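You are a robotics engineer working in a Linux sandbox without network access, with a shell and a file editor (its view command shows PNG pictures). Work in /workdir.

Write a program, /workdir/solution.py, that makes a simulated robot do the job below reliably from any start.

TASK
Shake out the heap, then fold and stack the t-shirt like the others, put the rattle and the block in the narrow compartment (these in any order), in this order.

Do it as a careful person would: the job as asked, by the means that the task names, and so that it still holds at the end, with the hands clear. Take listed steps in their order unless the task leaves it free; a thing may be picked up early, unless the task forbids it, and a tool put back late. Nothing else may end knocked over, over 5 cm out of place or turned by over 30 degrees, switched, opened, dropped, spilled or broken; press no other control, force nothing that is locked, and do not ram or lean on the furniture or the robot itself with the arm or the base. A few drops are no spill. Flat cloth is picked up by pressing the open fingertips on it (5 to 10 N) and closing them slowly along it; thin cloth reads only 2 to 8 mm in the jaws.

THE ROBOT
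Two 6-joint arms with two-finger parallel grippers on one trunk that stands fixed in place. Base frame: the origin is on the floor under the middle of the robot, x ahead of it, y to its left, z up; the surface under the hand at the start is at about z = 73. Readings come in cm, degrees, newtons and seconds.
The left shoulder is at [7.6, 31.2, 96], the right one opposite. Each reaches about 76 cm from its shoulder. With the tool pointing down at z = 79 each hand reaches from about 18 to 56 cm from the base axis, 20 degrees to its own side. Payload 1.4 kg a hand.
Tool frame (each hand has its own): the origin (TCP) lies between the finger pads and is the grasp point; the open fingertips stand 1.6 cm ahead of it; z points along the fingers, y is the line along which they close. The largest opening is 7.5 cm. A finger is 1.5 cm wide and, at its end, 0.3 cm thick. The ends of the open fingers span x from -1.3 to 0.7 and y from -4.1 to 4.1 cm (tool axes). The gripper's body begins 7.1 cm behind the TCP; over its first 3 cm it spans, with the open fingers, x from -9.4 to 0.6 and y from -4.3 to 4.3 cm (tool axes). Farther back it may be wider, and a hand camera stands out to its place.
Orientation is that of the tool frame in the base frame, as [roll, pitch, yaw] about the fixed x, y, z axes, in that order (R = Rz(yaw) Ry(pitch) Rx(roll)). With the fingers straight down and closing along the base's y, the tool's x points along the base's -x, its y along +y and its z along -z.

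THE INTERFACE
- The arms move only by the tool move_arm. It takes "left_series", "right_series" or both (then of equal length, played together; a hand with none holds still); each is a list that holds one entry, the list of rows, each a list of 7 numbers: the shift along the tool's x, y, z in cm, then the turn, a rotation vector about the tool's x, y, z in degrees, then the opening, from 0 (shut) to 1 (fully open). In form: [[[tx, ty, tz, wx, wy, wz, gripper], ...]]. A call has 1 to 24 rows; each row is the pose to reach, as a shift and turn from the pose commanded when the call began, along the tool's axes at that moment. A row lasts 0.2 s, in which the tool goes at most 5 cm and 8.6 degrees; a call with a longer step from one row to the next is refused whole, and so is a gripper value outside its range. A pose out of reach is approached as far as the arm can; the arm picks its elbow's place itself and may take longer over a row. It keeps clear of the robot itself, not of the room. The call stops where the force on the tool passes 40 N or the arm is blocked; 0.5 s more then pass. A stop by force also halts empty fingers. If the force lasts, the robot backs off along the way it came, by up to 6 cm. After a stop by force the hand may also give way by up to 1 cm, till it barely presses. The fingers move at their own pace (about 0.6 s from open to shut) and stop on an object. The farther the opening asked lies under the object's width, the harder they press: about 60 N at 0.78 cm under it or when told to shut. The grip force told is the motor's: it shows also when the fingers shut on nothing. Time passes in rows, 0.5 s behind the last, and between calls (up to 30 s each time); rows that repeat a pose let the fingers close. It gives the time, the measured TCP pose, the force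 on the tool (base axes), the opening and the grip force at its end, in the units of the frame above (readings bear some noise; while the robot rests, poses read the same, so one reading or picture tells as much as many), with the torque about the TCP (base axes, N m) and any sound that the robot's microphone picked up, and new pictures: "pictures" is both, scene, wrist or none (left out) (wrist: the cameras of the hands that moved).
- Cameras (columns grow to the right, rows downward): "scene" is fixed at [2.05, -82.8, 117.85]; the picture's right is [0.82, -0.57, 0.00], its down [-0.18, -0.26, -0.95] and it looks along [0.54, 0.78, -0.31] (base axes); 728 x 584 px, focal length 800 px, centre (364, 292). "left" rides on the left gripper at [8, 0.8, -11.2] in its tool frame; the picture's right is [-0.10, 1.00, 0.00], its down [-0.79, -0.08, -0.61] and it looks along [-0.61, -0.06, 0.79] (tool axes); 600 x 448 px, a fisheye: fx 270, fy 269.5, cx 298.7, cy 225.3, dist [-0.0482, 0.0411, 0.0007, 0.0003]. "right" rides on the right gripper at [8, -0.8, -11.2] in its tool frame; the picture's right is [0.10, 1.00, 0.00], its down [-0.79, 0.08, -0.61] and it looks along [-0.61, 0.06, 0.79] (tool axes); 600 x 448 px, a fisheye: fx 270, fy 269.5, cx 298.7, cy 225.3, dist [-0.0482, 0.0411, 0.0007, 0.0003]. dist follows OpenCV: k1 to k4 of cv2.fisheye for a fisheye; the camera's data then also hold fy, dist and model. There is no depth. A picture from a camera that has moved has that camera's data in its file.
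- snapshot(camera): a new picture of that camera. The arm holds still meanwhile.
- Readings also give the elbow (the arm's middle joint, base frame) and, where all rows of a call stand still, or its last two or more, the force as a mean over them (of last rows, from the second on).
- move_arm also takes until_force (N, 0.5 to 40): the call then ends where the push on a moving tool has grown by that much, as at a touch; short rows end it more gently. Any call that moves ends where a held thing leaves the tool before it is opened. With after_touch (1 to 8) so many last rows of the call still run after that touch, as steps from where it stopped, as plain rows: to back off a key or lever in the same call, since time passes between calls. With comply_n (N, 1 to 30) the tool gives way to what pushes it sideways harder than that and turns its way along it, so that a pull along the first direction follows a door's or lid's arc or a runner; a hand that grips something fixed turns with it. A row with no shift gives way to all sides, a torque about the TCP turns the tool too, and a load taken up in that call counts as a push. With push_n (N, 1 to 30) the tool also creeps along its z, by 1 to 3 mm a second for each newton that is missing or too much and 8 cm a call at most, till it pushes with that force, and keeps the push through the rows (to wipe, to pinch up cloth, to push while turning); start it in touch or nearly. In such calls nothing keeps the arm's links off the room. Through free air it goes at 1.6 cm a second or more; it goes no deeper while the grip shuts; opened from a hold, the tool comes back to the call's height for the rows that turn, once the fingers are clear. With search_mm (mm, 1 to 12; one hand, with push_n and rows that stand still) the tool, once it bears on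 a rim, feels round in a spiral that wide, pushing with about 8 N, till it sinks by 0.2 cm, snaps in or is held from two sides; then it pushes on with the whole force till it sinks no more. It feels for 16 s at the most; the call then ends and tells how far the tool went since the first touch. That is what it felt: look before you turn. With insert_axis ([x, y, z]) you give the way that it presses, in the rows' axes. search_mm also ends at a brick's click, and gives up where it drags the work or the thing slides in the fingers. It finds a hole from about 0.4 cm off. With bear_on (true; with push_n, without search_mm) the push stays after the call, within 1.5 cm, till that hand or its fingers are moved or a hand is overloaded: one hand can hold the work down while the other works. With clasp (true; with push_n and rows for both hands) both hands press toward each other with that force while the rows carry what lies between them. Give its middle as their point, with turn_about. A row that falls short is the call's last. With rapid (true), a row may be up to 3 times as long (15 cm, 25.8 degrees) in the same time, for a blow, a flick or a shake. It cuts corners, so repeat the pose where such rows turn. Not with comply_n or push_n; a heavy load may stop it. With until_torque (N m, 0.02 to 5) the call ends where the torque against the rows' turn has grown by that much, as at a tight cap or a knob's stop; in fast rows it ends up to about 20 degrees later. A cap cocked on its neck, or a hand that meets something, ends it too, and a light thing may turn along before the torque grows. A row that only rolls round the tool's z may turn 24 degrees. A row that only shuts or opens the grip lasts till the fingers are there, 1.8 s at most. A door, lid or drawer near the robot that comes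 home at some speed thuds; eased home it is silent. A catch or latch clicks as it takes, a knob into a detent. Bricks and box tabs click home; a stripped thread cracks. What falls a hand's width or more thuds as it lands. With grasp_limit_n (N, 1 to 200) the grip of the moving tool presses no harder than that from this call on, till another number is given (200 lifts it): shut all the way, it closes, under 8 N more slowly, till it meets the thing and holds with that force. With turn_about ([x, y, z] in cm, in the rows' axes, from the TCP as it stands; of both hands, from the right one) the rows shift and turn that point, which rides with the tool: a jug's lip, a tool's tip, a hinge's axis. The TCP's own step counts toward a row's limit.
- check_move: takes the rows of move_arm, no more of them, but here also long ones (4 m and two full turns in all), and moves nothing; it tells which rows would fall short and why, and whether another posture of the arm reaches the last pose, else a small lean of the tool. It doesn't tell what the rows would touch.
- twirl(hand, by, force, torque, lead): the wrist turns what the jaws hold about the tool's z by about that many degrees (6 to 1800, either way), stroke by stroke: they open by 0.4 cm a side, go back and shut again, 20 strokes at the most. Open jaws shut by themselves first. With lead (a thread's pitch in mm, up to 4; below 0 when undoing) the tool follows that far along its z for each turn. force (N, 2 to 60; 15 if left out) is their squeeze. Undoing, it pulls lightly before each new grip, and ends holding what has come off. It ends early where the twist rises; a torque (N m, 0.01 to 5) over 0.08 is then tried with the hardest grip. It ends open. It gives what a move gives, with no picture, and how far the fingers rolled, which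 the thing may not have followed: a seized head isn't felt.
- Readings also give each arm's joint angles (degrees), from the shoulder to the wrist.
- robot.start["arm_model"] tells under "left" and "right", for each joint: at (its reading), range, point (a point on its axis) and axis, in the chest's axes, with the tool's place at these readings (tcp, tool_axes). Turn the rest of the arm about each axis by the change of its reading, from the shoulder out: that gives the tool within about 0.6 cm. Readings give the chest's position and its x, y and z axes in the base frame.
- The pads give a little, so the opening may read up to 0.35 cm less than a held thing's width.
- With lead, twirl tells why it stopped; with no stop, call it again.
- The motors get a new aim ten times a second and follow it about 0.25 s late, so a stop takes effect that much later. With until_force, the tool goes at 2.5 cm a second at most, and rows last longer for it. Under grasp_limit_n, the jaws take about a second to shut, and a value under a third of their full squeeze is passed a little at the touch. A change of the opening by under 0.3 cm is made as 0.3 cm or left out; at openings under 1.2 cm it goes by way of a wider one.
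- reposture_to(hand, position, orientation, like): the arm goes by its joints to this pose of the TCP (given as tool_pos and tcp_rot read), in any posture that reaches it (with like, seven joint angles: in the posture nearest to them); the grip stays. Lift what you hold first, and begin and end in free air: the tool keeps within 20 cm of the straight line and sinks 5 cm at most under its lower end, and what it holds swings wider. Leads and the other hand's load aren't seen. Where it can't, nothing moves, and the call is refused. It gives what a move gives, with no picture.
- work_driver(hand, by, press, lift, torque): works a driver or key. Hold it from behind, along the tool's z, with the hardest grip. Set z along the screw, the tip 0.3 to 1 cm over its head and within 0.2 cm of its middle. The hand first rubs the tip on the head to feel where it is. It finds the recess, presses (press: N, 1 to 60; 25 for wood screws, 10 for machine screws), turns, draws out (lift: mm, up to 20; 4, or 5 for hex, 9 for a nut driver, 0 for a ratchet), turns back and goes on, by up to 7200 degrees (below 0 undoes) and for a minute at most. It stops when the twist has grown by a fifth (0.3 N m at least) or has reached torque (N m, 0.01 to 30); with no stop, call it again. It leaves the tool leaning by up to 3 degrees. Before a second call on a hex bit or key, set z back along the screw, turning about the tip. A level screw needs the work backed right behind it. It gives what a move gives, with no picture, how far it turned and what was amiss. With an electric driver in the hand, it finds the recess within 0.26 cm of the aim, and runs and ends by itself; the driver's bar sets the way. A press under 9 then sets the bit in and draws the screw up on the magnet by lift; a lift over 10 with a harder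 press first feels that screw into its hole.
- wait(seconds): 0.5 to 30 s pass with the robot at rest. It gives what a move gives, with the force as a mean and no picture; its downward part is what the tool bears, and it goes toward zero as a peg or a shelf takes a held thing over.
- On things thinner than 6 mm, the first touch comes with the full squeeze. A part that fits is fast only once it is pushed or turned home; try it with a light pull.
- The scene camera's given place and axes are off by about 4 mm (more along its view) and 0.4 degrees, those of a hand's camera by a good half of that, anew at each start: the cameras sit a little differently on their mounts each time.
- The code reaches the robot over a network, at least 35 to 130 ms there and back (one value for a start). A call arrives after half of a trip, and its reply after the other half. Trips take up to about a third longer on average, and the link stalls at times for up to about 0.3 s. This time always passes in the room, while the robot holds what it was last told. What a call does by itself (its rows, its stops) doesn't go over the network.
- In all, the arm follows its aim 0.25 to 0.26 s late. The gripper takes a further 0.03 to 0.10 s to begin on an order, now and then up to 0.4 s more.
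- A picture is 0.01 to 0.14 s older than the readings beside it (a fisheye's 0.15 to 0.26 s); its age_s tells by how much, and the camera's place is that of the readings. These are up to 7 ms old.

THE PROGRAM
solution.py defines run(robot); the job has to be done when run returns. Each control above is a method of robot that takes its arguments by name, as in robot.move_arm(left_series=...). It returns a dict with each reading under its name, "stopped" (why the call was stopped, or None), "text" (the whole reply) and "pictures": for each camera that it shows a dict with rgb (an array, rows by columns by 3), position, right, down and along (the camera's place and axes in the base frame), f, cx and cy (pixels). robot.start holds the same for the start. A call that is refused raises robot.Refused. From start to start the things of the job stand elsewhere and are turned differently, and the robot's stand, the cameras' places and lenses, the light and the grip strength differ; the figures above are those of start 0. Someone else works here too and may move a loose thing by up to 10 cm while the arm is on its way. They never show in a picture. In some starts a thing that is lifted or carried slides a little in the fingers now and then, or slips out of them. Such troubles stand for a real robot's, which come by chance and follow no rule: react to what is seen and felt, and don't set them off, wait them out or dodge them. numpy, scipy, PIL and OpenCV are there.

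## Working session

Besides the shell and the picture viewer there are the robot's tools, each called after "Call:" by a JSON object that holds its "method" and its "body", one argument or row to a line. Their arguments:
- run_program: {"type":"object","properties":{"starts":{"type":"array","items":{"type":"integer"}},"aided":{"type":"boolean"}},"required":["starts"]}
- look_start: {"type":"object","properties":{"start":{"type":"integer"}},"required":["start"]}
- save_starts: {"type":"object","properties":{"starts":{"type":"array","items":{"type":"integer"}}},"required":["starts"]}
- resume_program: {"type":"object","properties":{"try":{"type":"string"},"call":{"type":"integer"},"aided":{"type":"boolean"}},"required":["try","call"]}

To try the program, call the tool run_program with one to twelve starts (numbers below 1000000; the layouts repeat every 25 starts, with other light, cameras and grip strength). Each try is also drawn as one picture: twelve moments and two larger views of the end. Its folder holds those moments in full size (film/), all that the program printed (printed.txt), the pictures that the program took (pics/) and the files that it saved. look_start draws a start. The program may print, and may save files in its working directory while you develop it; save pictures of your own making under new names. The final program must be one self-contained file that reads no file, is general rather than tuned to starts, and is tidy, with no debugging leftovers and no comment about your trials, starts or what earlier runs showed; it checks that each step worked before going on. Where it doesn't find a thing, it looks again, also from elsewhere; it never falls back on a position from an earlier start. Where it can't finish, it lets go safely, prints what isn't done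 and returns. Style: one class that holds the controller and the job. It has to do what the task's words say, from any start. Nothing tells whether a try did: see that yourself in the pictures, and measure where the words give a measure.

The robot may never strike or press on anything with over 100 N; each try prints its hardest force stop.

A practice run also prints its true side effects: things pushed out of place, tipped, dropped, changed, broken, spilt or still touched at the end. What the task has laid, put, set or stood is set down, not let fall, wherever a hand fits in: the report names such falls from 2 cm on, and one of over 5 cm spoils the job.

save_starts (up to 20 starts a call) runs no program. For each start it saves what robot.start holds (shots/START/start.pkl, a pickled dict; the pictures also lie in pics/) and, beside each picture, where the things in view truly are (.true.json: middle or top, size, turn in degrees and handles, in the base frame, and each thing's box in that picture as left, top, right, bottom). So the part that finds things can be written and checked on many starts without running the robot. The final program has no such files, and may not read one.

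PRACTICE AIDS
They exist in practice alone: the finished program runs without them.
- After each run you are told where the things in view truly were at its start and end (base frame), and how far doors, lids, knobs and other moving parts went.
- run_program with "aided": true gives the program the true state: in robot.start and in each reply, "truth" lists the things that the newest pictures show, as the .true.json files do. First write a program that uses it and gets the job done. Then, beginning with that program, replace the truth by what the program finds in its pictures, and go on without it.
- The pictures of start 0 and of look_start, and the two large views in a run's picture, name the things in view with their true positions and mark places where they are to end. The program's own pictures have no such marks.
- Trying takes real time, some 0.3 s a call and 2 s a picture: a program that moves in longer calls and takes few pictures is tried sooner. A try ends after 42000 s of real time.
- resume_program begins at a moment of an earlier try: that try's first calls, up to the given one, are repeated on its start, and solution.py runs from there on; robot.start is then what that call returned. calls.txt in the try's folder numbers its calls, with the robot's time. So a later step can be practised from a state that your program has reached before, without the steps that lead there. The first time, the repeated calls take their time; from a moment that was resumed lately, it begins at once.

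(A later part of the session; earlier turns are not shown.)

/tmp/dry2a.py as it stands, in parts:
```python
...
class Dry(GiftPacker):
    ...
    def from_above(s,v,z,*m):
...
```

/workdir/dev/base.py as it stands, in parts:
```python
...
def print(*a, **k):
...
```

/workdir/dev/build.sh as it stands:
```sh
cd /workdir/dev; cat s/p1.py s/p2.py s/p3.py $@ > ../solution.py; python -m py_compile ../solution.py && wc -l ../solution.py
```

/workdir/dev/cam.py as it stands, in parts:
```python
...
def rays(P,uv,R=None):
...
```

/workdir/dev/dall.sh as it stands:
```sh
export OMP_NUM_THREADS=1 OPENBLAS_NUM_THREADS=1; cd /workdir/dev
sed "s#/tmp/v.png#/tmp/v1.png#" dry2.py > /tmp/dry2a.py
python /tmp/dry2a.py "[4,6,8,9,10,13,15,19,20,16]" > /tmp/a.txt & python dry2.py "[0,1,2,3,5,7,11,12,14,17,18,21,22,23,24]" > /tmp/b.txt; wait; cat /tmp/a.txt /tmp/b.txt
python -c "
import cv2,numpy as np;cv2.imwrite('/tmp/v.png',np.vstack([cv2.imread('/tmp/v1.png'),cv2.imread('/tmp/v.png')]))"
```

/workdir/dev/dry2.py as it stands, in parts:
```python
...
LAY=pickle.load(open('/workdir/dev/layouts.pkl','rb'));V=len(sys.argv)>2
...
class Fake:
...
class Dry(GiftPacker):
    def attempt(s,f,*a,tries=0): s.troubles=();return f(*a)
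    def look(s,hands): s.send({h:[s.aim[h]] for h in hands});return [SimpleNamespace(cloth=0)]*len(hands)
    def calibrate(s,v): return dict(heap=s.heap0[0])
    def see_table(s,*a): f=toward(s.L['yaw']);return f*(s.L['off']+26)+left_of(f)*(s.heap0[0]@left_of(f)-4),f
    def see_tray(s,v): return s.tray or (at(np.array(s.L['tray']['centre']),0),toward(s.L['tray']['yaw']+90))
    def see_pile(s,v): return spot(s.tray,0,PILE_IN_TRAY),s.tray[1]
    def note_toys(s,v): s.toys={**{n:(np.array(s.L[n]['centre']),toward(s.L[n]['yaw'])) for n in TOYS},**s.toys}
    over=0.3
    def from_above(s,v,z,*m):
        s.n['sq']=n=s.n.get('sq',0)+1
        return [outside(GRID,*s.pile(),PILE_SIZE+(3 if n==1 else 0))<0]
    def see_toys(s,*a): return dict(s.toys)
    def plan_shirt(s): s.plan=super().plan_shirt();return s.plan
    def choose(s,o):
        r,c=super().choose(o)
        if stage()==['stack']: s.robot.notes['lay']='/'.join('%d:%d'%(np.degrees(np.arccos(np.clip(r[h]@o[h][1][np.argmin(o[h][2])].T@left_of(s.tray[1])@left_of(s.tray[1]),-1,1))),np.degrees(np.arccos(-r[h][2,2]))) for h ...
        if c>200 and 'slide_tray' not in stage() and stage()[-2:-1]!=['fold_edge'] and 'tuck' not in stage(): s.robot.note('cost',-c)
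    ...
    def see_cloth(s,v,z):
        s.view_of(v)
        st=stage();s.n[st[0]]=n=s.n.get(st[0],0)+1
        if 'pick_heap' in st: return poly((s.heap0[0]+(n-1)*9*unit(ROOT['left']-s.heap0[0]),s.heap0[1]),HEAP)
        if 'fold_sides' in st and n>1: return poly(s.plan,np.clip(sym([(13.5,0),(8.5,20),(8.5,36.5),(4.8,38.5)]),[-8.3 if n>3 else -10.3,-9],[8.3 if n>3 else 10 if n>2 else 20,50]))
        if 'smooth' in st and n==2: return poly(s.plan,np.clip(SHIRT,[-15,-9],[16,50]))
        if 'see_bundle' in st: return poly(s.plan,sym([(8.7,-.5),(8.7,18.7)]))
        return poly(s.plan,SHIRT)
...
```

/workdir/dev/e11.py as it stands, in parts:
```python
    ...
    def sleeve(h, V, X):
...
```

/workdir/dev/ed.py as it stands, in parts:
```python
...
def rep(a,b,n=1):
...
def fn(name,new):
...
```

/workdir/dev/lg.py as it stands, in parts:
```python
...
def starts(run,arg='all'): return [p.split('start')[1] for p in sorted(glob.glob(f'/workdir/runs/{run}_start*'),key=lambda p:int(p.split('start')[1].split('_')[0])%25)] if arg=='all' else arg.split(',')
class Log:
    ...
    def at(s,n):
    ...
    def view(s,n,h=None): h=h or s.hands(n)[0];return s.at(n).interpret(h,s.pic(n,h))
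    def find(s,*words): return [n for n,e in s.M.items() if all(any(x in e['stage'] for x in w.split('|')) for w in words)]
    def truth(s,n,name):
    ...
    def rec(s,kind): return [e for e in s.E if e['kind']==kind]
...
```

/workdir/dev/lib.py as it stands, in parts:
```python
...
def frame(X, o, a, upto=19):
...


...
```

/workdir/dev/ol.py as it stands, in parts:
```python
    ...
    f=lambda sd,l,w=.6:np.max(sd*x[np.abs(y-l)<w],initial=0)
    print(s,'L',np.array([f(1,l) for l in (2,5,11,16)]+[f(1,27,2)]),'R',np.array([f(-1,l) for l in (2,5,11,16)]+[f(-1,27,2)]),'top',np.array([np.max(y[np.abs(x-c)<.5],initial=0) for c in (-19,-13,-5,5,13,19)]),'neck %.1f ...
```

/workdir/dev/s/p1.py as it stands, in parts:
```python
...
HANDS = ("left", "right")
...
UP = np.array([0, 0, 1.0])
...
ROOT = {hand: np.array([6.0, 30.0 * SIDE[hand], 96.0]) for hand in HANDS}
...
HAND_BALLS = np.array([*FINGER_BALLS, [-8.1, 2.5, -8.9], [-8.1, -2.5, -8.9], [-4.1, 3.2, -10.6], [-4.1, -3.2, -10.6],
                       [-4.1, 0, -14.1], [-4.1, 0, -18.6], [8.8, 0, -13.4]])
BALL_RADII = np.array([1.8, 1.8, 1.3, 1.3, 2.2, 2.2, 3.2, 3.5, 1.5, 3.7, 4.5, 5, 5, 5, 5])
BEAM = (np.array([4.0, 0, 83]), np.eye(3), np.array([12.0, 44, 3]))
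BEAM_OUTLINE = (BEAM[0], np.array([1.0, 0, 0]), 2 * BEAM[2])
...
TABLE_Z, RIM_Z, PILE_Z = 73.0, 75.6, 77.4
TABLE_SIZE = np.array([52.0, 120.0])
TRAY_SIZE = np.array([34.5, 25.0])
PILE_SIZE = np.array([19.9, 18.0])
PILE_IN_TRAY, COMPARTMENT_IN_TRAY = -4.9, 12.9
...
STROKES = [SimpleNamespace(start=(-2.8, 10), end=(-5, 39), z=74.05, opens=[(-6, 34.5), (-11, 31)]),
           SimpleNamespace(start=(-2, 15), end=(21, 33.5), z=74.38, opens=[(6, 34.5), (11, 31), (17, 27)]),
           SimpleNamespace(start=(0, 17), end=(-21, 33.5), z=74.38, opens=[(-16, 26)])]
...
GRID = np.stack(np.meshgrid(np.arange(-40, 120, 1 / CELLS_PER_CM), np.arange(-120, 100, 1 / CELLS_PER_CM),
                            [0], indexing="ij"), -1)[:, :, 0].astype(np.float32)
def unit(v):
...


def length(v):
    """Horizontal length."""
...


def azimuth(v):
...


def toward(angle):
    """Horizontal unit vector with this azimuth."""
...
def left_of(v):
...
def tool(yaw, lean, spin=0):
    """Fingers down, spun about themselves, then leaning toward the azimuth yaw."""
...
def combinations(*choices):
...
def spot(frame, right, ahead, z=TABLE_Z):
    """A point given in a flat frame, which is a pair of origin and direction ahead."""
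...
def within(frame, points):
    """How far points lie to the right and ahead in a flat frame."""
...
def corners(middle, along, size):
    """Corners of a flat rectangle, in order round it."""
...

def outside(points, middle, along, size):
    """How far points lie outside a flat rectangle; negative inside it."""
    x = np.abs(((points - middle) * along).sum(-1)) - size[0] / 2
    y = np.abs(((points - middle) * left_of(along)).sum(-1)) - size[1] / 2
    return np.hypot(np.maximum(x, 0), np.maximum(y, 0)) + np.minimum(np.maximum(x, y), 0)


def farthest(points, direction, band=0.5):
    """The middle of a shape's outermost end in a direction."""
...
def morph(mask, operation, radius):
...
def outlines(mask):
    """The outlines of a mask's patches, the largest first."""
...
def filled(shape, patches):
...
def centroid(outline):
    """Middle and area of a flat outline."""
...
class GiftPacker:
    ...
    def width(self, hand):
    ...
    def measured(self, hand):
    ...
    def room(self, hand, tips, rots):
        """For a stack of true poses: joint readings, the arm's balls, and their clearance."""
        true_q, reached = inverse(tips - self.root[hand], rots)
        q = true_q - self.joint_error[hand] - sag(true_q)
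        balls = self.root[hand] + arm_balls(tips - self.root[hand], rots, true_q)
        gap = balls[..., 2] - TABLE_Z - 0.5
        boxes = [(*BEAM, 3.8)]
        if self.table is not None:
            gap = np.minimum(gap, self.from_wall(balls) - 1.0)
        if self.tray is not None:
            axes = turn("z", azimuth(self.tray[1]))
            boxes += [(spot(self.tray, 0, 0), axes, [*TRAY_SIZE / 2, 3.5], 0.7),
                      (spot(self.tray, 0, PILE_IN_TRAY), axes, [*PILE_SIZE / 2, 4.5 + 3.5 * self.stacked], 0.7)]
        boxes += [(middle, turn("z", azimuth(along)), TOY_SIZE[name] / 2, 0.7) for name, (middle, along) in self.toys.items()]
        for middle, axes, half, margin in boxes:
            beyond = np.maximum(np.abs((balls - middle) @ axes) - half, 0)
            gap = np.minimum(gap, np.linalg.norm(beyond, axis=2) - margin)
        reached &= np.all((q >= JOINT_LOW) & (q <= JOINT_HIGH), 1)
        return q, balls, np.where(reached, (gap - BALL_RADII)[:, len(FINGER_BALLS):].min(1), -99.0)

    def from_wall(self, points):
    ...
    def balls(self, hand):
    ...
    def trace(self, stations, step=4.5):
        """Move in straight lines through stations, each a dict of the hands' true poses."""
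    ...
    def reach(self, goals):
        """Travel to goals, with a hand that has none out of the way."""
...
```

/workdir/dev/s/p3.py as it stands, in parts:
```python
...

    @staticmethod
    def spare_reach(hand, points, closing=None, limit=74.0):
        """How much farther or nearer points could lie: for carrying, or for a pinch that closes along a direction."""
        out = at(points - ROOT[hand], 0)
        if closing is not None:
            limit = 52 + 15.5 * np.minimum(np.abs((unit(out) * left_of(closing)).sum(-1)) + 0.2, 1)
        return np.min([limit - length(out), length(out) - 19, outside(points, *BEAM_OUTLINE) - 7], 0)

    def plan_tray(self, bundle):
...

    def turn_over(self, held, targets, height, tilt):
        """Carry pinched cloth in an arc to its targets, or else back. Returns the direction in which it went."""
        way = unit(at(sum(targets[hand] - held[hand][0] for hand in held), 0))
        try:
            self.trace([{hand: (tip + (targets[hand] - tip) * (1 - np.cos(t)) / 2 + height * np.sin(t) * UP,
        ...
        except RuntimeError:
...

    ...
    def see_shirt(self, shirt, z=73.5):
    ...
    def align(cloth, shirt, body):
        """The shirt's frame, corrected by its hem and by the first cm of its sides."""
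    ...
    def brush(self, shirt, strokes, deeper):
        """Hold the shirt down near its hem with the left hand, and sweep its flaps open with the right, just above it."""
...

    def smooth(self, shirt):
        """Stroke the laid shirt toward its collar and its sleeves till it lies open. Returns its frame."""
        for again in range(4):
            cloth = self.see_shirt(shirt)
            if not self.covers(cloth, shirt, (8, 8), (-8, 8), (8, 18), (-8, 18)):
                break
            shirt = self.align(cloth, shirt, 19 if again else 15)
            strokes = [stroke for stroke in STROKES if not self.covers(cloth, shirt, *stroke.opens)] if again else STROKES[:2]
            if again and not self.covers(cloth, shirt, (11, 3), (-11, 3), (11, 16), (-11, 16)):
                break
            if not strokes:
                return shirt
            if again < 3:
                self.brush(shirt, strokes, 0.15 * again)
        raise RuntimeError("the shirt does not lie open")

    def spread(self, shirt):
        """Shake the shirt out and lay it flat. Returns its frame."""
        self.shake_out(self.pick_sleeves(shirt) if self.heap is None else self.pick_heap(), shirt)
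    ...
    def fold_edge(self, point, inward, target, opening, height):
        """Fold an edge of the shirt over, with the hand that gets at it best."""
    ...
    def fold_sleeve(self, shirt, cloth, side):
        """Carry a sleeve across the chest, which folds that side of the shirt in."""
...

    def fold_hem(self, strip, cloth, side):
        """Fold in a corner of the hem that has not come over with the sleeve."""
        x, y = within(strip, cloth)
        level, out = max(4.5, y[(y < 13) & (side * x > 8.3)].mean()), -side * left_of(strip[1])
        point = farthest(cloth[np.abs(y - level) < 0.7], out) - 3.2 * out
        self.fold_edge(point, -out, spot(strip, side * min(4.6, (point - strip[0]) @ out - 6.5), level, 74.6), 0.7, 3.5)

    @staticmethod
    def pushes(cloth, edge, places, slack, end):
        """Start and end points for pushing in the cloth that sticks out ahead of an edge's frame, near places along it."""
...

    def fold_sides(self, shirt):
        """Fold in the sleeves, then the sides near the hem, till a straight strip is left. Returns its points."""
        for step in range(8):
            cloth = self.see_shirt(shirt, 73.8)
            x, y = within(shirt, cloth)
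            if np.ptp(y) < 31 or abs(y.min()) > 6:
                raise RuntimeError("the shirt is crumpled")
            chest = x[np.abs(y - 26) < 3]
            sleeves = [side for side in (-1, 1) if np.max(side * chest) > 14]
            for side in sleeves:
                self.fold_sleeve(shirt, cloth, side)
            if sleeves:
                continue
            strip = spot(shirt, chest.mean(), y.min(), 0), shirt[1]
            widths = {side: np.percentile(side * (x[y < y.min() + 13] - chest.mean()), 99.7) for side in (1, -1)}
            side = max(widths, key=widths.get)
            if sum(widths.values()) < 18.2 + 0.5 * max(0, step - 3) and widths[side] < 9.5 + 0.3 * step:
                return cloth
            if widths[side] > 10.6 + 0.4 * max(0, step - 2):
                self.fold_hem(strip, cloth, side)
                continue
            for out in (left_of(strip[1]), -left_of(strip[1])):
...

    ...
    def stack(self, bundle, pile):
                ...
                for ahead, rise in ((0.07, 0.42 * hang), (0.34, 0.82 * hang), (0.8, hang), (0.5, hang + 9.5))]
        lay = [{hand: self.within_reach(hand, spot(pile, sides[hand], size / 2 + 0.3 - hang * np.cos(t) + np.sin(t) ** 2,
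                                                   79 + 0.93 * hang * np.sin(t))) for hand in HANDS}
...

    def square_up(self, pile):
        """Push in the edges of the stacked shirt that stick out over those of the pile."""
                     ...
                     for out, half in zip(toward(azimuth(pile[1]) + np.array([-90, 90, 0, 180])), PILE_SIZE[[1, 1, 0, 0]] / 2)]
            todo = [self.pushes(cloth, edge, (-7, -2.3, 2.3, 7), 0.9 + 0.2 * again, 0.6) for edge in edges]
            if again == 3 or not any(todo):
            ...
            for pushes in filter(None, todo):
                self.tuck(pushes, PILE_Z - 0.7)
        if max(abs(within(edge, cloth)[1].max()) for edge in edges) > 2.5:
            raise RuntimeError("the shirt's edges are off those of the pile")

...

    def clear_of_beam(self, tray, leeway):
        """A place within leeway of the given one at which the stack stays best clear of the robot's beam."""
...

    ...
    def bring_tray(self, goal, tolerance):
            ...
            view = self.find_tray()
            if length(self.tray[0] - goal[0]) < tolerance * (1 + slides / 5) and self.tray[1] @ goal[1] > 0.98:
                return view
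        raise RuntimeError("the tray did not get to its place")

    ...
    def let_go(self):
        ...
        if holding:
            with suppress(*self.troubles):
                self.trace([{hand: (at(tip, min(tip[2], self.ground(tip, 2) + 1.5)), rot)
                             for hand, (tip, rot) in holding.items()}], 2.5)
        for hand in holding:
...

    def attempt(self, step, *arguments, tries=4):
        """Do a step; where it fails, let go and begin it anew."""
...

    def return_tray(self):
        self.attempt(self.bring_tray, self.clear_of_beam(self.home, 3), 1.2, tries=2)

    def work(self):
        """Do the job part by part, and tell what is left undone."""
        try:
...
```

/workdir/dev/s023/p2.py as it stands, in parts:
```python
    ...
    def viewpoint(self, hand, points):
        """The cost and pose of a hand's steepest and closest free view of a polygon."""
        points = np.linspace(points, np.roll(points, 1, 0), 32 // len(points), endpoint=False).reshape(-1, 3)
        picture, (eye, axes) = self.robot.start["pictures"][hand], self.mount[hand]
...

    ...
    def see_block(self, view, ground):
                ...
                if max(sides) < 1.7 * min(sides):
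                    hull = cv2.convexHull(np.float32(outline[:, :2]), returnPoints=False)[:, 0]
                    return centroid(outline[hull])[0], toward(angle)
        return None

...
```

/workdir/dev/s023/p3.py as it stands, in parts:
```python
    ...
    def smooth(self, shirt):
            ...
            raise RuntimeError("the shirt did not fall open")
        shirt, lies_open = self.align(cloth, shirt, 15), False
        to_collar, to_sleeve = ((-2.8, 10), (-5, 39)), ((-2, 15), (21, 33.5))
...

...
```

```bash
cd /workdir/dev && cat > gp.py <<'E'
"""gp.py RUN: gaps at the test points in each look of smooth"""
from lg import *
for s in starts(*sys.argv[1:3]):
    L=Log(sys.argv[1],s);a=L.find('look','smooth');a=[n for n in a if n+1 not in a and n+2 not in a]
    for n in a[1:5]:
        e=[e for e in L.rec('align') if e['n']==n]
        if not e: continue
        sh=e[0]['out'];v=L.view(n);g=L.g;m=morph(g.from_above(v,73.5,v.cloth)[0]&(outside(GRID,*g.table,TABLE_SIZE)<2),cv2.MORPH_OPEN,1);c=GRID[filled(m.shape,outlines(m)[:1])];x,y=within(sh,c)
        T=L.truth(n,'green');nx,ny=within(sh,np.array(T['neck']));top=[x[y>y.max()-d] for d in (2.5,4)]
        print(s,n,[np.array([length(c-spot(sh,*p)).min() for p in k.opens]) for k in STROKES].__repr__().replace('array',''),'area %.0f'%(len(c)/16),'open',T['lies_open'],'w',np.array([np.ptp(x[np.abs(y-l)<.5]) for l in (3,10,17)]),'neck %.1f'%nx,np.array([(t.max()+t.min())/2 for t in top]))
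E
python gp.py 024
```

```text
76 75 [([0. , 0.1]), ([0. , 0.1, 0.1]), ([0.1])] area 1096 open 0.93 w [28.2 28.6 28.3] neck 0.5 [-2.2 -2.4]
53 67 [([0.1, 0.1]), ([0.1, 0. , 0.1]), ([0.1])] area 1146 open 0.94 w [28.9 28.9 28.4] neck -1.2 [-0.  1.]
54 51 [([0.1, 0.2]), ([0.1, 0.1, 0.1]), ([0.1])] area 1163 open 0.95 w [28.7 28.9 28.5] neck -1.1 [-1.6 -1.5]
81 71 [([0. , 0.1]), ([0.1, 0.1, 0.1]), ([0.1])] area 1148 open 0.96 w [28.3 28.9 28.3] neck -2.0 [-1.5 -0.8]
58 79 [([0.1, 0.1]), ([0.1, 0.1, 0. ]), ([0.1])] area 1144 open 0.94 w [29.6 29.2 28.5] neck -1.1 [-2.7 -2.7]
84 54 [([0.1, 0.2]), ([1.5, 0.1, 0.1]), ([0.1])] area 1097 open 0.88 w [29.5 29.  28.5] neck -0.6 [-4.8 -4.4]
84 62 [([0.1, 0.1]), ([1. , 0.1, 0.1]), ([0.1])] area 1098 open 0.89 w [29.5 28.5 28. ] neck 0.6 [-3.9 -3. ]
84 70 [([0.1, 0.1]), ([0.9, 0.1, 0.1]), ([0.])] area 1099 open 0.89 w [29.5 28.7 28. ] neck 0.5 [-4. -3.]
84 86 [([8.7, 5.3]), ([8.6, 5.1, 1.2]), ([1.])] area 860 open 0.7 w [30.  29.4 29.1] neck -0.4 [-0.2 -0.6]
60 77 [([3.7, 0.2]), ([3.6, 0.3, 0.1]), ([0.1])] area 993 open 0.83 w [28.7 28.5 28.1] neck -0.9 [-0.3 -0.4]
60 87 [([0.1, 0.1]), ([0.1, 0.1, 0.1]), ([0.1])] area 1137 open 0.95 w [27.9 27.8 27.4] neck -0.9 [-2.3 -2.4]
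37 55 [([0.1, 0.1]), ([0.1, 0. , 0.8]), ([0.1])] area 1125 open 0.92 w [29.4 29.2 28.9] neck -0.1 [-1.9 -2.5]
37 63 [([0.1, 0.1]), ([0.1, 0. , 0.1]), ([0.1])] area 1149 open 0.94 w [29.2 29.2 28.5] neck -0.1 [-1.2 -1.5]
64 68 [([0.1, 0.1]), ([0.1, 0.2, 0.1]), ([0.1])] area 1117 open 0.94 w [29.1 28.6 28.1] neck -0.9 [-2.  -1.7]
66 70 [([0.1, 0.1]), ([0.1, 0.1, 0.1]), ([0.])] area 1128 open 0.93 w [29.  27.9 27.3] neck 1.2 [1.5 1.4]
69 80 [([0.1, 0. ]), ([3. , 1.8, 0.9]), ([0.1])] area 1032 open 0.86 w [28.6 28.  27.5] neck -2.4 [-6.6 -5.6]
69 88 [([0.1, 0. ]), ([0.9, 0.1, 0.1]), ([0.1])] area 1070 open 0.9 w [27.4 27.1 26.9] neck -2.3 [-4.1 -2.2]
69 96 [([0.1, 0.1]), ([0.1, 0. , 0.1]), ([0.1])] area 1016 open 0.85 w [27.1 25.6 24.7] neck -2.4 [-0.2  0.4]
73 53 [([0.1, 0.1]), ([0.1, 0. , 0.1]), ([0.1])] area 1114 open 0.91 w [28.2 28.  27.5] neck -0.5 [-2.3 -2.5]
```

```bash
cd /workdir/dev && cat > hf.py <<'E'
"""hf.py RUN: the half fold: fingertips and true neck along the strip (0 = shoulder end), and the bundle's extent"""
from lg import *
for s in starts(*sys.argv[1:3]):
    L=Log(sys.argv[1],s);A=[e for e in L.rec('axis') if 'fold' in e['stage']];B=[e for e in L.rec('axis') if 'stack' in e['stage']]
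    if not B: continue
    top,size=A[-1]['out'];ns=[n for n in L.find('fold') if n>A[-1]['n']];o=f'{s:>3} len {size:.1f}'
    def st(n):
        g=L.at(n);return '('+' '.join('%.1f'%within(top,g.measured(h))[1] for h in HANDS)+')'
    def nk(n): T=L.truth(n,'green');return 'n%.1f h%.1f'%(within(top,np.array(T['neck']))[1],within(top,np.array(T['corners'][:2]))[1].mean())
    p=[n for n in ns if L.M[n]['stage'][-2:]==['pinch','jaws']];t=[n for n in ns if 'turn_over' in L.M[n]['stage']][-1];b,bs=B[0]['out'];g=L.at(p[-1])
    o+=f" {nk(A[-1]['n'])} pinch x{len(p)} w{g.width('left')}/{g.width('right')} {st(p[-1])} {nk(p[-1])} | over {st(t)} {nk(t)} | bundle {within(top,b[0])[1]:.1f}+{bs:.1f} {nk(B[0]['n'])}"
    print(o)
E
python hf.py 024; python hf.py 022
```

```text
 76 len 37.9 n2.4 h19.2 pinch x1 w0.36/0.39 (5.4 2.6) n2.2 h19.4 | over (33.2 33.5) n32.2 h28.0 | bundle 20.0+19.2 n38.3 h29.5
 53 len 39.7 n2.6 h20.2 pinch x1 w0.3/0.24 (4.2 3.5) n1.4 h20.1 | over (35.2 35.5) n34.3 h29.4 | bundle 19.6+20.7 n39.2 h29.8
 54 len 38.8 n1.6 h21.1 pinch x2 w0.23/0.32 (3.3 1.8) n0.7 h20.4 | over (34.5 34.4) n33.7 h29.3 | bundle 19.1+20.4 n39.0 h29.0
 81 len 37.7 n1.3 h2.0 pinch x1 w0.43/0.31 (3.4 1.2) n0.2 h2.3 | over (33.3 33.3) n32.3 h26.3 | bundle 18.2+19.5 n37.1 h27.6
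 58 len 39.3 n2.4 h3.1 pinch x1 w0.25/0.34 (4.5 2.2) n1.4 h3.7 | over (35.0 34.9) n34.3 h22.9 | bundle 22.3+21.4 n42.1 h22.9
 60 len 38.3 n1.5 h20.3 pinch x2 w0.29/0.38 (3.3 2.3) n0.4 h18.0 | over (34.2 33.8) n32.0 h27.8 | bundle 19.1+21.8 n40.4 h28.7
 37 len 37.9 n1.7 h19.5 pinch x1 w0.43/0.29 (5.6 2.8) n2.7 h19.6 | over (32.3 33.5) n33.6 h28.6 | bundle 20.4+19.9 n38.2 h28.3
 64 len 39.4 n2.3 h19.9 pinch x1 w0.34/0.29 (6.3 2.9) n3.1 h20.7 | over (34.8 35.1) n34.7 h28.5 | bundle 18.8+19.6 n37.3 h28.4
 66 len 37.6 n1.6 h19.0 pinch x1 w0.26/0.47 (3.2 3.9) n1.6 h20.7 | over (33.0 33.5) n32.0 h27.4 | bundle 18.9+19.6 n37.0 h29.2
 69 len 36.7 n1.2 h1.5 pinch x1 w0.32/0.25 (3.7 2.1) n0.8 h3.1 | over (32.5 32.4) n31.0 h20.5 | bundle 16.8+22.3 n32.4 h20.2
 73 len 38.9 n2.1 h19.1 pinch x1 w0.26/0.41 (4.5 3.5) n3.2 h19.8 | over (34.2 34.2) n33.6 h28.8 | bundle 19.7+19.8 n38.4 h30.4
 28 len 39.9 n1.9 h19.3 pinch x3 w0.21/0.23 (4.6 3.1) n1.9 h18.2 | over (35.3 35.4) n34.1 h28.4 | bundle 20.0+19.3 n38.6 h28.3
 29 len 38.2 n1.3 h0.4 pinch x1 w0.2/0.34 (1.7 1.7) n0.9 h1.6 | over (33.9 33.8) n33.4 h20.8 | bundle 19.2+20.3 n39.0 h20.9
 56 len 38.0 n1.7 h1.7 pinch x3 w0.23/0.23 (2.7 1.5) n-0.3 h0.4 | over (33.5 33.4) n32.2 h19.0 | bundle 17.1+20.3 n36.1 h18.8
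 33 len 37.9 n1.9 h2.9 pinch x1 w0.25/0.36 (2.8 3.9) n1.5 h3.7 | over (33.5 33.1) n32.4 h21.5 | bundle 19.4+19.8 n38.2 h21.4
 59 len 38.5 n1.2 h3.0 pinch x1 w0.29/0.41 (4.3 4.6) n2.1 h4.3 | over (34.1 34.1) n32.5 h21.5 | bundle 19.4+20.3 n38.8 h21.3
 38 len 36.8 n1.2 h1.8 pinch x1 w0.35/0.33 (2.7 2.7) n0.7 h3.2 | over (32.4 32.3) n30.4 h20.7 | bundle 19.6+19.7 n38.0 h28.4
 43 len 38.5 n2.3 h19.9 pinch x1 w0.26/0.3 (5.8 3.7) n2.4 h20.7 | over (34.2 34.3) n32.7 h28.9 | bundle 20.3+20.2 n38.5 h31.2
 44 len 38.0 n1.6 h4.0 pinch x1 w0.36/0.48 (4.8 4.7) n1.8 h5.3 | over (33.8 33.4) n31.8 h21.6 | bundle 19.3+22.9 n40.7 h29.6
 48 len 39.8 n2.3 h20.1 pinch x1 w0.29/0.29 (5.3 3.6) n3.6 h21.0 | over (35.2 34.7) n35.2 h29.9 | bundle 21.3+20.0 n40.0 h23.0
 74 len 39.4 n1.9 h19.8 pinch x1 w0.25/0.28 (5.3 2.8) n2.1 h19.2 | over (35.2 34.8) n33.9 h29.0 | bundle 20.4+20.4 n39.3 h29.3
```

```bash
cd /workdir/dev && cp -r s s024 && cat > e.py <<'E'
from ed import *
fn('covers','''
    def covers(self, cloth, shirt, places, slack=0.5):
        """Whether there is cloth at these places of the shirt's frame, as far as they lie on the table."""
        points = spot(shirt, *np.transpose(places))
        return all(length(cloth - point).min() < slack for point in points[outside(points, *self.table, TABLE_SIZE) < -1])
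''')
fn('smooth','''
    def smooth(self, shirt):
        """Stroke the laid shirt toward its collar and its sleeves till it lies open. Returns its frame."""
        cloth, strokes = self.see_shirt(shirt), STROKES[:2]
        if not self.covers(cloth, shirt, [(8, 8), (-8, 8), (8, 18), (-8, 18)]):
            raise RuntimeError("the shirt did not fall open")
        shirt = self.align(cloth, shirt, 15)
        for deeper, slack in ((0, 0.5), (0.15, 2), (0.25, 3.5)):
            self.brush(shirt, strokes, deeper)
            cloth = self.see_shirt(shirt)
            shirt = self.align(cloth, shirt, 19)
            if not self.covers(cloth, shirt, [(11, 3), (-11, 3), (11, 16), (-11, 16)]):
                break
            strokes = [stroke for stroke in STROKES if not self.covers(cloth, shirt, stroke.opens, slack)]
            if not strokes:
                return shirt
        raise RuntimeError("the shirt does not lie open")
''')
fn('fold_hem','''
    def fold_hem(self, strip, cloth, side):
        """Fold in a corner of the hem that has not come over with the sleeve."""
        x, y = within(strip, cloth)
        level, out = max(4.5, y[(y < 13) & (side * x > 8.3)].mean()), -side * left_of(strip[1])
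        point = farthest(cloth[np.abs(y - level) < 0.7], out) - 3.2 * out
        travel = np.interp(np.max(side * x[y < 13]), [10.5, 11.7, 13.5], [4.4, 6, 6.8])
        self.fold_edge(point, -out, at(point - travel * out, 74.6), 0.7, 3.5)
''')
fn('fold_sides','''
    def fold_sides(self, shirt):
        """Fold in the sleeves, then the sides near the hem, till a straight strip is left. Returns its points."""
        for step in range(7):
            cloth = self.see_shirt(shirt, 73.8)
            x, y = within(shirt, cloth)
            if np.ptp(y) < 31 or abs(y.min()) > 6:
                raise RuntimeError("the shirt is crumpled")
            chest = x[np.abs(y - 26) < 3]
            sleeves = [side for side in (-1, 1) if np.max(side * chest) > 14]
            widths = {side: np.percentile(side * (x[y < y.min() + 13] - chest.mean()), 99.7) for side in (1, -1)}
            wider, slack = max(widths, key=widths.get), 0.5 * max(0, step - 3)
            if sleeves:
                for side in sleeves:
                    self.fold_sleeve(shirt, cloth, side)
            elif widths[wider] - slack > (9.8 if sum(widths.values()) > 19.2 else 11):
                self.fold_hem((spot(shirt, chest.mean(), y.min()), shirt[1]), cloth, wider)
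            else:
                return cloth
        raise RuntimeError("the shirt's sides stick out")
''')
t=open('s/p3.py').read();a=t.index("    @staticmethod\n    def pushes");b=t.index("    def fold_sides");part=t[a:b];t=t[:a]+t[b:];t=t.replace("    def square_up",part+"    def square_up");open('s/p3.py','w').write(t)
fn('pushes','''
    @staticmethod
    def pushes(cloth, edge, slack):
        """Start and end points for pushing in what sticks out ahead of an edge of the pile, given as a flat frame."""
        x, y = within(edge, cloth)
        beyond = {place: np.max(y[np.abs(x - place) < 2.6], initial=0) for place in (-7, -2.3, 2.3, 7)}
        return [spot(edge, place, [out + 2, 0.3], PILE_Z - 0.6) for place, out in beyond.items() if out > 0.8 and y.max() > slack]
''')
fn('tuck','''
    def tuck(self, pushes):
        """Push an edge of the shirt in with the shut fingers of the hand that gets at it best."""
        yaw, lean = combinations(range(0, 360, 15), range(1, 46, 4))
        points = [*pushes[0], *pushes[-1], pushes[-1][0] + 7 * UP, pushes[0][0] + 7 * UP]
        choices = [self.choose({hand: (points, tool(yaw, lean), np.abs(lean - 13) + abs(length(points[0] - ROOT[hand]) - 40))})
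                   for hand in HANDS]
        rots, cost = min(choices, key=lambda choice: choice[1])
        if cost < 200:
            [(hand, rot)] = rots.items()
            self.opening[hand] = 0.0
            self.reach({hand: (points[-1], rot)})
            way = [start + (end - start) * t + rise * UP for start, end in pushes
                   for t, rise in ((0, 3), (0, 0.6), (0, 0), (0.8, 0), (1, 0), (0.4, 0.3), (0.2, 3))]
            self.trace([{hand: (tip, rot)} for tip in way + [way[-1] + 4 * UP]], 1.5)
''')
rep("self.pushes(cloth, edge, (-7, -2.3, 2.3, 7), 0.9 + 0.2 * again, 0.6)","self.pushes(cloth, edge, 1.2 + 0.2 * again)")
rep('''                self.tuck(pushes, PILE_Z - 0.7)
''','''                with suppress(*self.troubles):
                    self.attempt(self.tuck, pushes, tries=1)
''')
rep("spot(pile, sides[hand], size / 2 + 0.3 - hang","spot(pile, sides[hand] - 0.5, size / 2 + 0.3 - hang")
rep('''                    hull = cv2.convexHull(np.float32(outline[:, :2]), returnPoints=False)[:, 0]
                    return centroid(outline[hull])[0], toward(angle)
''','''                    rays = unit(outline - eye)
                    ray = rays.max(0) + rays.min(0)
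                    return eye + ray * (z - eye[2]) / ray[2], toward(angle)
''')
rep('''        boxes = [(*BEAM, 3.8)]
''','''        gap[:, CAMERA_BALL] = np.minimum(gap[:, CAMERA_BALL], np.linalg.norm(balls[:, CAMERA_BALL] - ROOT[hand], axis=1) - 11)
        boxes = [(*BEAM, 3.8)]
''')
rep('''BALL_RADII =''','''CAMERA_BALL = len(HAND_BALLS) - 1
BALL_RADII =''')
fn('clear_of_beam','''
    def clear_of_beam(self, tray, leeway, swivels=(0,)):
        """A place within leeway of the given one at which the stack stays best clear of the robot's beam."""
        radius, angle, swivel = combinations(np.linspace(0, leeway, 8), range(0, 360, 15), swivels)
        moved = tray[0] + radius[:, None] * toward(angle), toward(azimuth(tray[1]) + swivel)
        stack = perimeter(corners(spot(moved, 0, PILE_IN_TRAY), moved[1], PILE_SIZE), 40)
        cost = (radius + radius ** 2 / (leeway + 1) + 0.15 * np.abs(swivel)
                + 3 * np.maximum(1.5 - outside(stack, *BEAM_OUTLINE), 0).sum(0)
                + 40 * np.maximum(1.2 - self.from_wall(corners(*moved, TRAY_SIZE)).min(0), 0))
        return moved[0][cost.argmin()], moved[1][cost.argmin()]
''')
rep('''def outside(points''','''def perimeter(polygon, count):
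    """About so many points round a polygon."""
    return np.concatenate(np.linspace(polygon, np.roll(polygon, 1, 0), count // len(polygon), endpoint=False))


def outside(points''')
rep("np.linspace(points, np.roll(points, 1, 0), 32 // len(points), endpoint=False).reshape(-1, 3)","perimeter(points, 32)")
rep('''            if length(self.tray[0] - goal[0]) < tolerance * (1 + slides / 5) and self.tray[1] @ goal[1] > 0.98:
''','''            if max(length(self.tray[0] - goal[0]), 12 * length(self.tray[1] - goal[1])) < tolerance * (1 + slides / 5):
''')
fn('return_tray','''
    def return_tray(self):
        goal = self.clear_of_beam(self.home, 3.9, range(-24, 25, 4))
        self.attempt(self.bring_tray, goal, min(1.3, 4.45 - length(goal[0] - self.home[0])), tries=2)
''')
E
python e.py; cat > var.py <<'E'

def _variant(g, robot): pass
E
cat > t.py <<'E'
exec(open('dry2.py').read().split("if __name__")[0])
for k,L in (LAY.items() if isinstance(LAY,dict) else enumerate(LAY)):
    r=Fake(L['start']);g=r.g=Dry(r);g.L=L;c=np.array(L['green']['centre']);g.heap0=c,0;g.table=g.see_table();h=g.see_tray(0);t=g.clear_of_beam(h,3.9,range(-24,25,4))
    f=lambda t:outside(perimeter(corners(spot(t,0,PILE_IN_TRAY),t[1],PILE_SIZE),200),*BEAM_OUTLINE).min()
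    if length(t[0]-h[0])>.1 or t[1]@h[1]<.999: print(k,t[0]-h[0],round(azimuth(t[1])-azimuth(h[1])),'pile moved %.1f'%length(spot(t,0,-4.9)-spot(h,0,-4.9)),'gap %.1f -> %.1f'%(f(h),f(t)))
E
python t.py
```

```text
4 [-0.6 -2.2  0. ] 24 pile moved 4.2 gap -4.3 -> 1.6
6 [ 1.9 -3.4  0. ] -4 pile moved 3.9 gap -6.2 -> -3.3
8 [ 0.  -1.1  0. ] -16 pile moved 1.3 gap -1.1 -> 1.4
9 [3.9 0.  0. ] -24 pile moved 5.8 gap -11.1 -> -3.7
13 [ 2.8 -2.8  0. ] 0 pile moved 3.9 gap -1.7 -> 1.4
20 [ 0.9 -3.2  0. ] -4 pile moved 3.3 gap -1.7 -> 1.3
```

```bash
cd /workdir/dev && cat > e.py <<'E'
from ed import *
rep("+ 3 * np.maximum(1.5 - outside(stack, *BEAM_OUTLINE), 0).sum(0)","+ 3 * (np.maximum(1 - outside(stack, *BEAM_OUTLINE), 0) ** 2).sum(0)")
rep("0.15 * np.abs(swivel)","0.25 * np.abs(swivel)")
E
python e.py; python t.py; python - <<'E'
t=open('/workdir/dev/dry2.py').read()
t=t.replace("[-8.3 if n>3 else -10.3,-9],[8.3 if n>3 else 10 if n>2 else 20,50]","[-8.3 if n>3 else -13,-9],[8.3 if n>2 else 20,50]").replace("    over=0.3\n","")
open('/workdir/dev/dry2.py','w').write(t)
E
timeout 560 bash dall.sh 2>&1 | cut -c1-200 | sed 's/fold=[^ ]* //;s/stack=[^ ]* //;s/lay=[^ ]* //' | paste - - ; bash build.sh wrap.py var.py
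```

```text
4 [ 0.  -1.1  0. ] 24 pile moved 3.1 gap -4.3 -> 0.6
6 [ 1.9 -3.4  0. ] -4 pile moved 3.9 gap -6.2 -> -3.3
8 [ 0.  -1.7  0. ] 0 pile moved 1.7 gap -1.1 -> 0.6
9 [3.9 0.  0. ] -24 pile moved 5.8 gap -11.1 -> -3.7
13 [ 2. -2.  0.] 0 pile moved 2.8 gap -1.7 -> 0.3
20 [ 1.4 -2.4  0. ] 0 pile moved 2.8 gap -1.7 -> 0.5
4 a 225 T 401+21 toys 4 	6 a 220 T 432+24 toys 5 
8 a 220 T 429+23 toys 4 	9 a 220 T 410+22 toys 5 
10 a 225 T 427+22 toys 4 	13 a 225 T 402+21 toys 4 
15 a 225 T 408+21 toys 4 	19 a 225 T 437+23 toys 4 
20 a 215 T 425+22 toys 4 	16 a 180 T 398+22 toys 4 
0 a 170 T 442+24 toys 6 	1 a 170 T 436+23 toys 6 
2 a 180 T 444+25 toys 6 	3 a 180 T 435+23 toys 5 
5 a 180 T 435+24 toys 6 	7 a 180 T 441+24 toys 6 
11 a 175 T 411+24 toys 6 	12 a 175 T 419+24 toys 5 
14 a 180 T 434+24 toys 6 	17 a 170 T 416+23 toys 5 
18 a 180 T 426+24 toys 4 	21 a 180 T 434+23 toys 6 
22 a 180 T 421+23 toys 5 	23 a 170 T 413+23 toys 5 
24 a 180 T 422+24 toys 4 	
1596 ../solution.py
```

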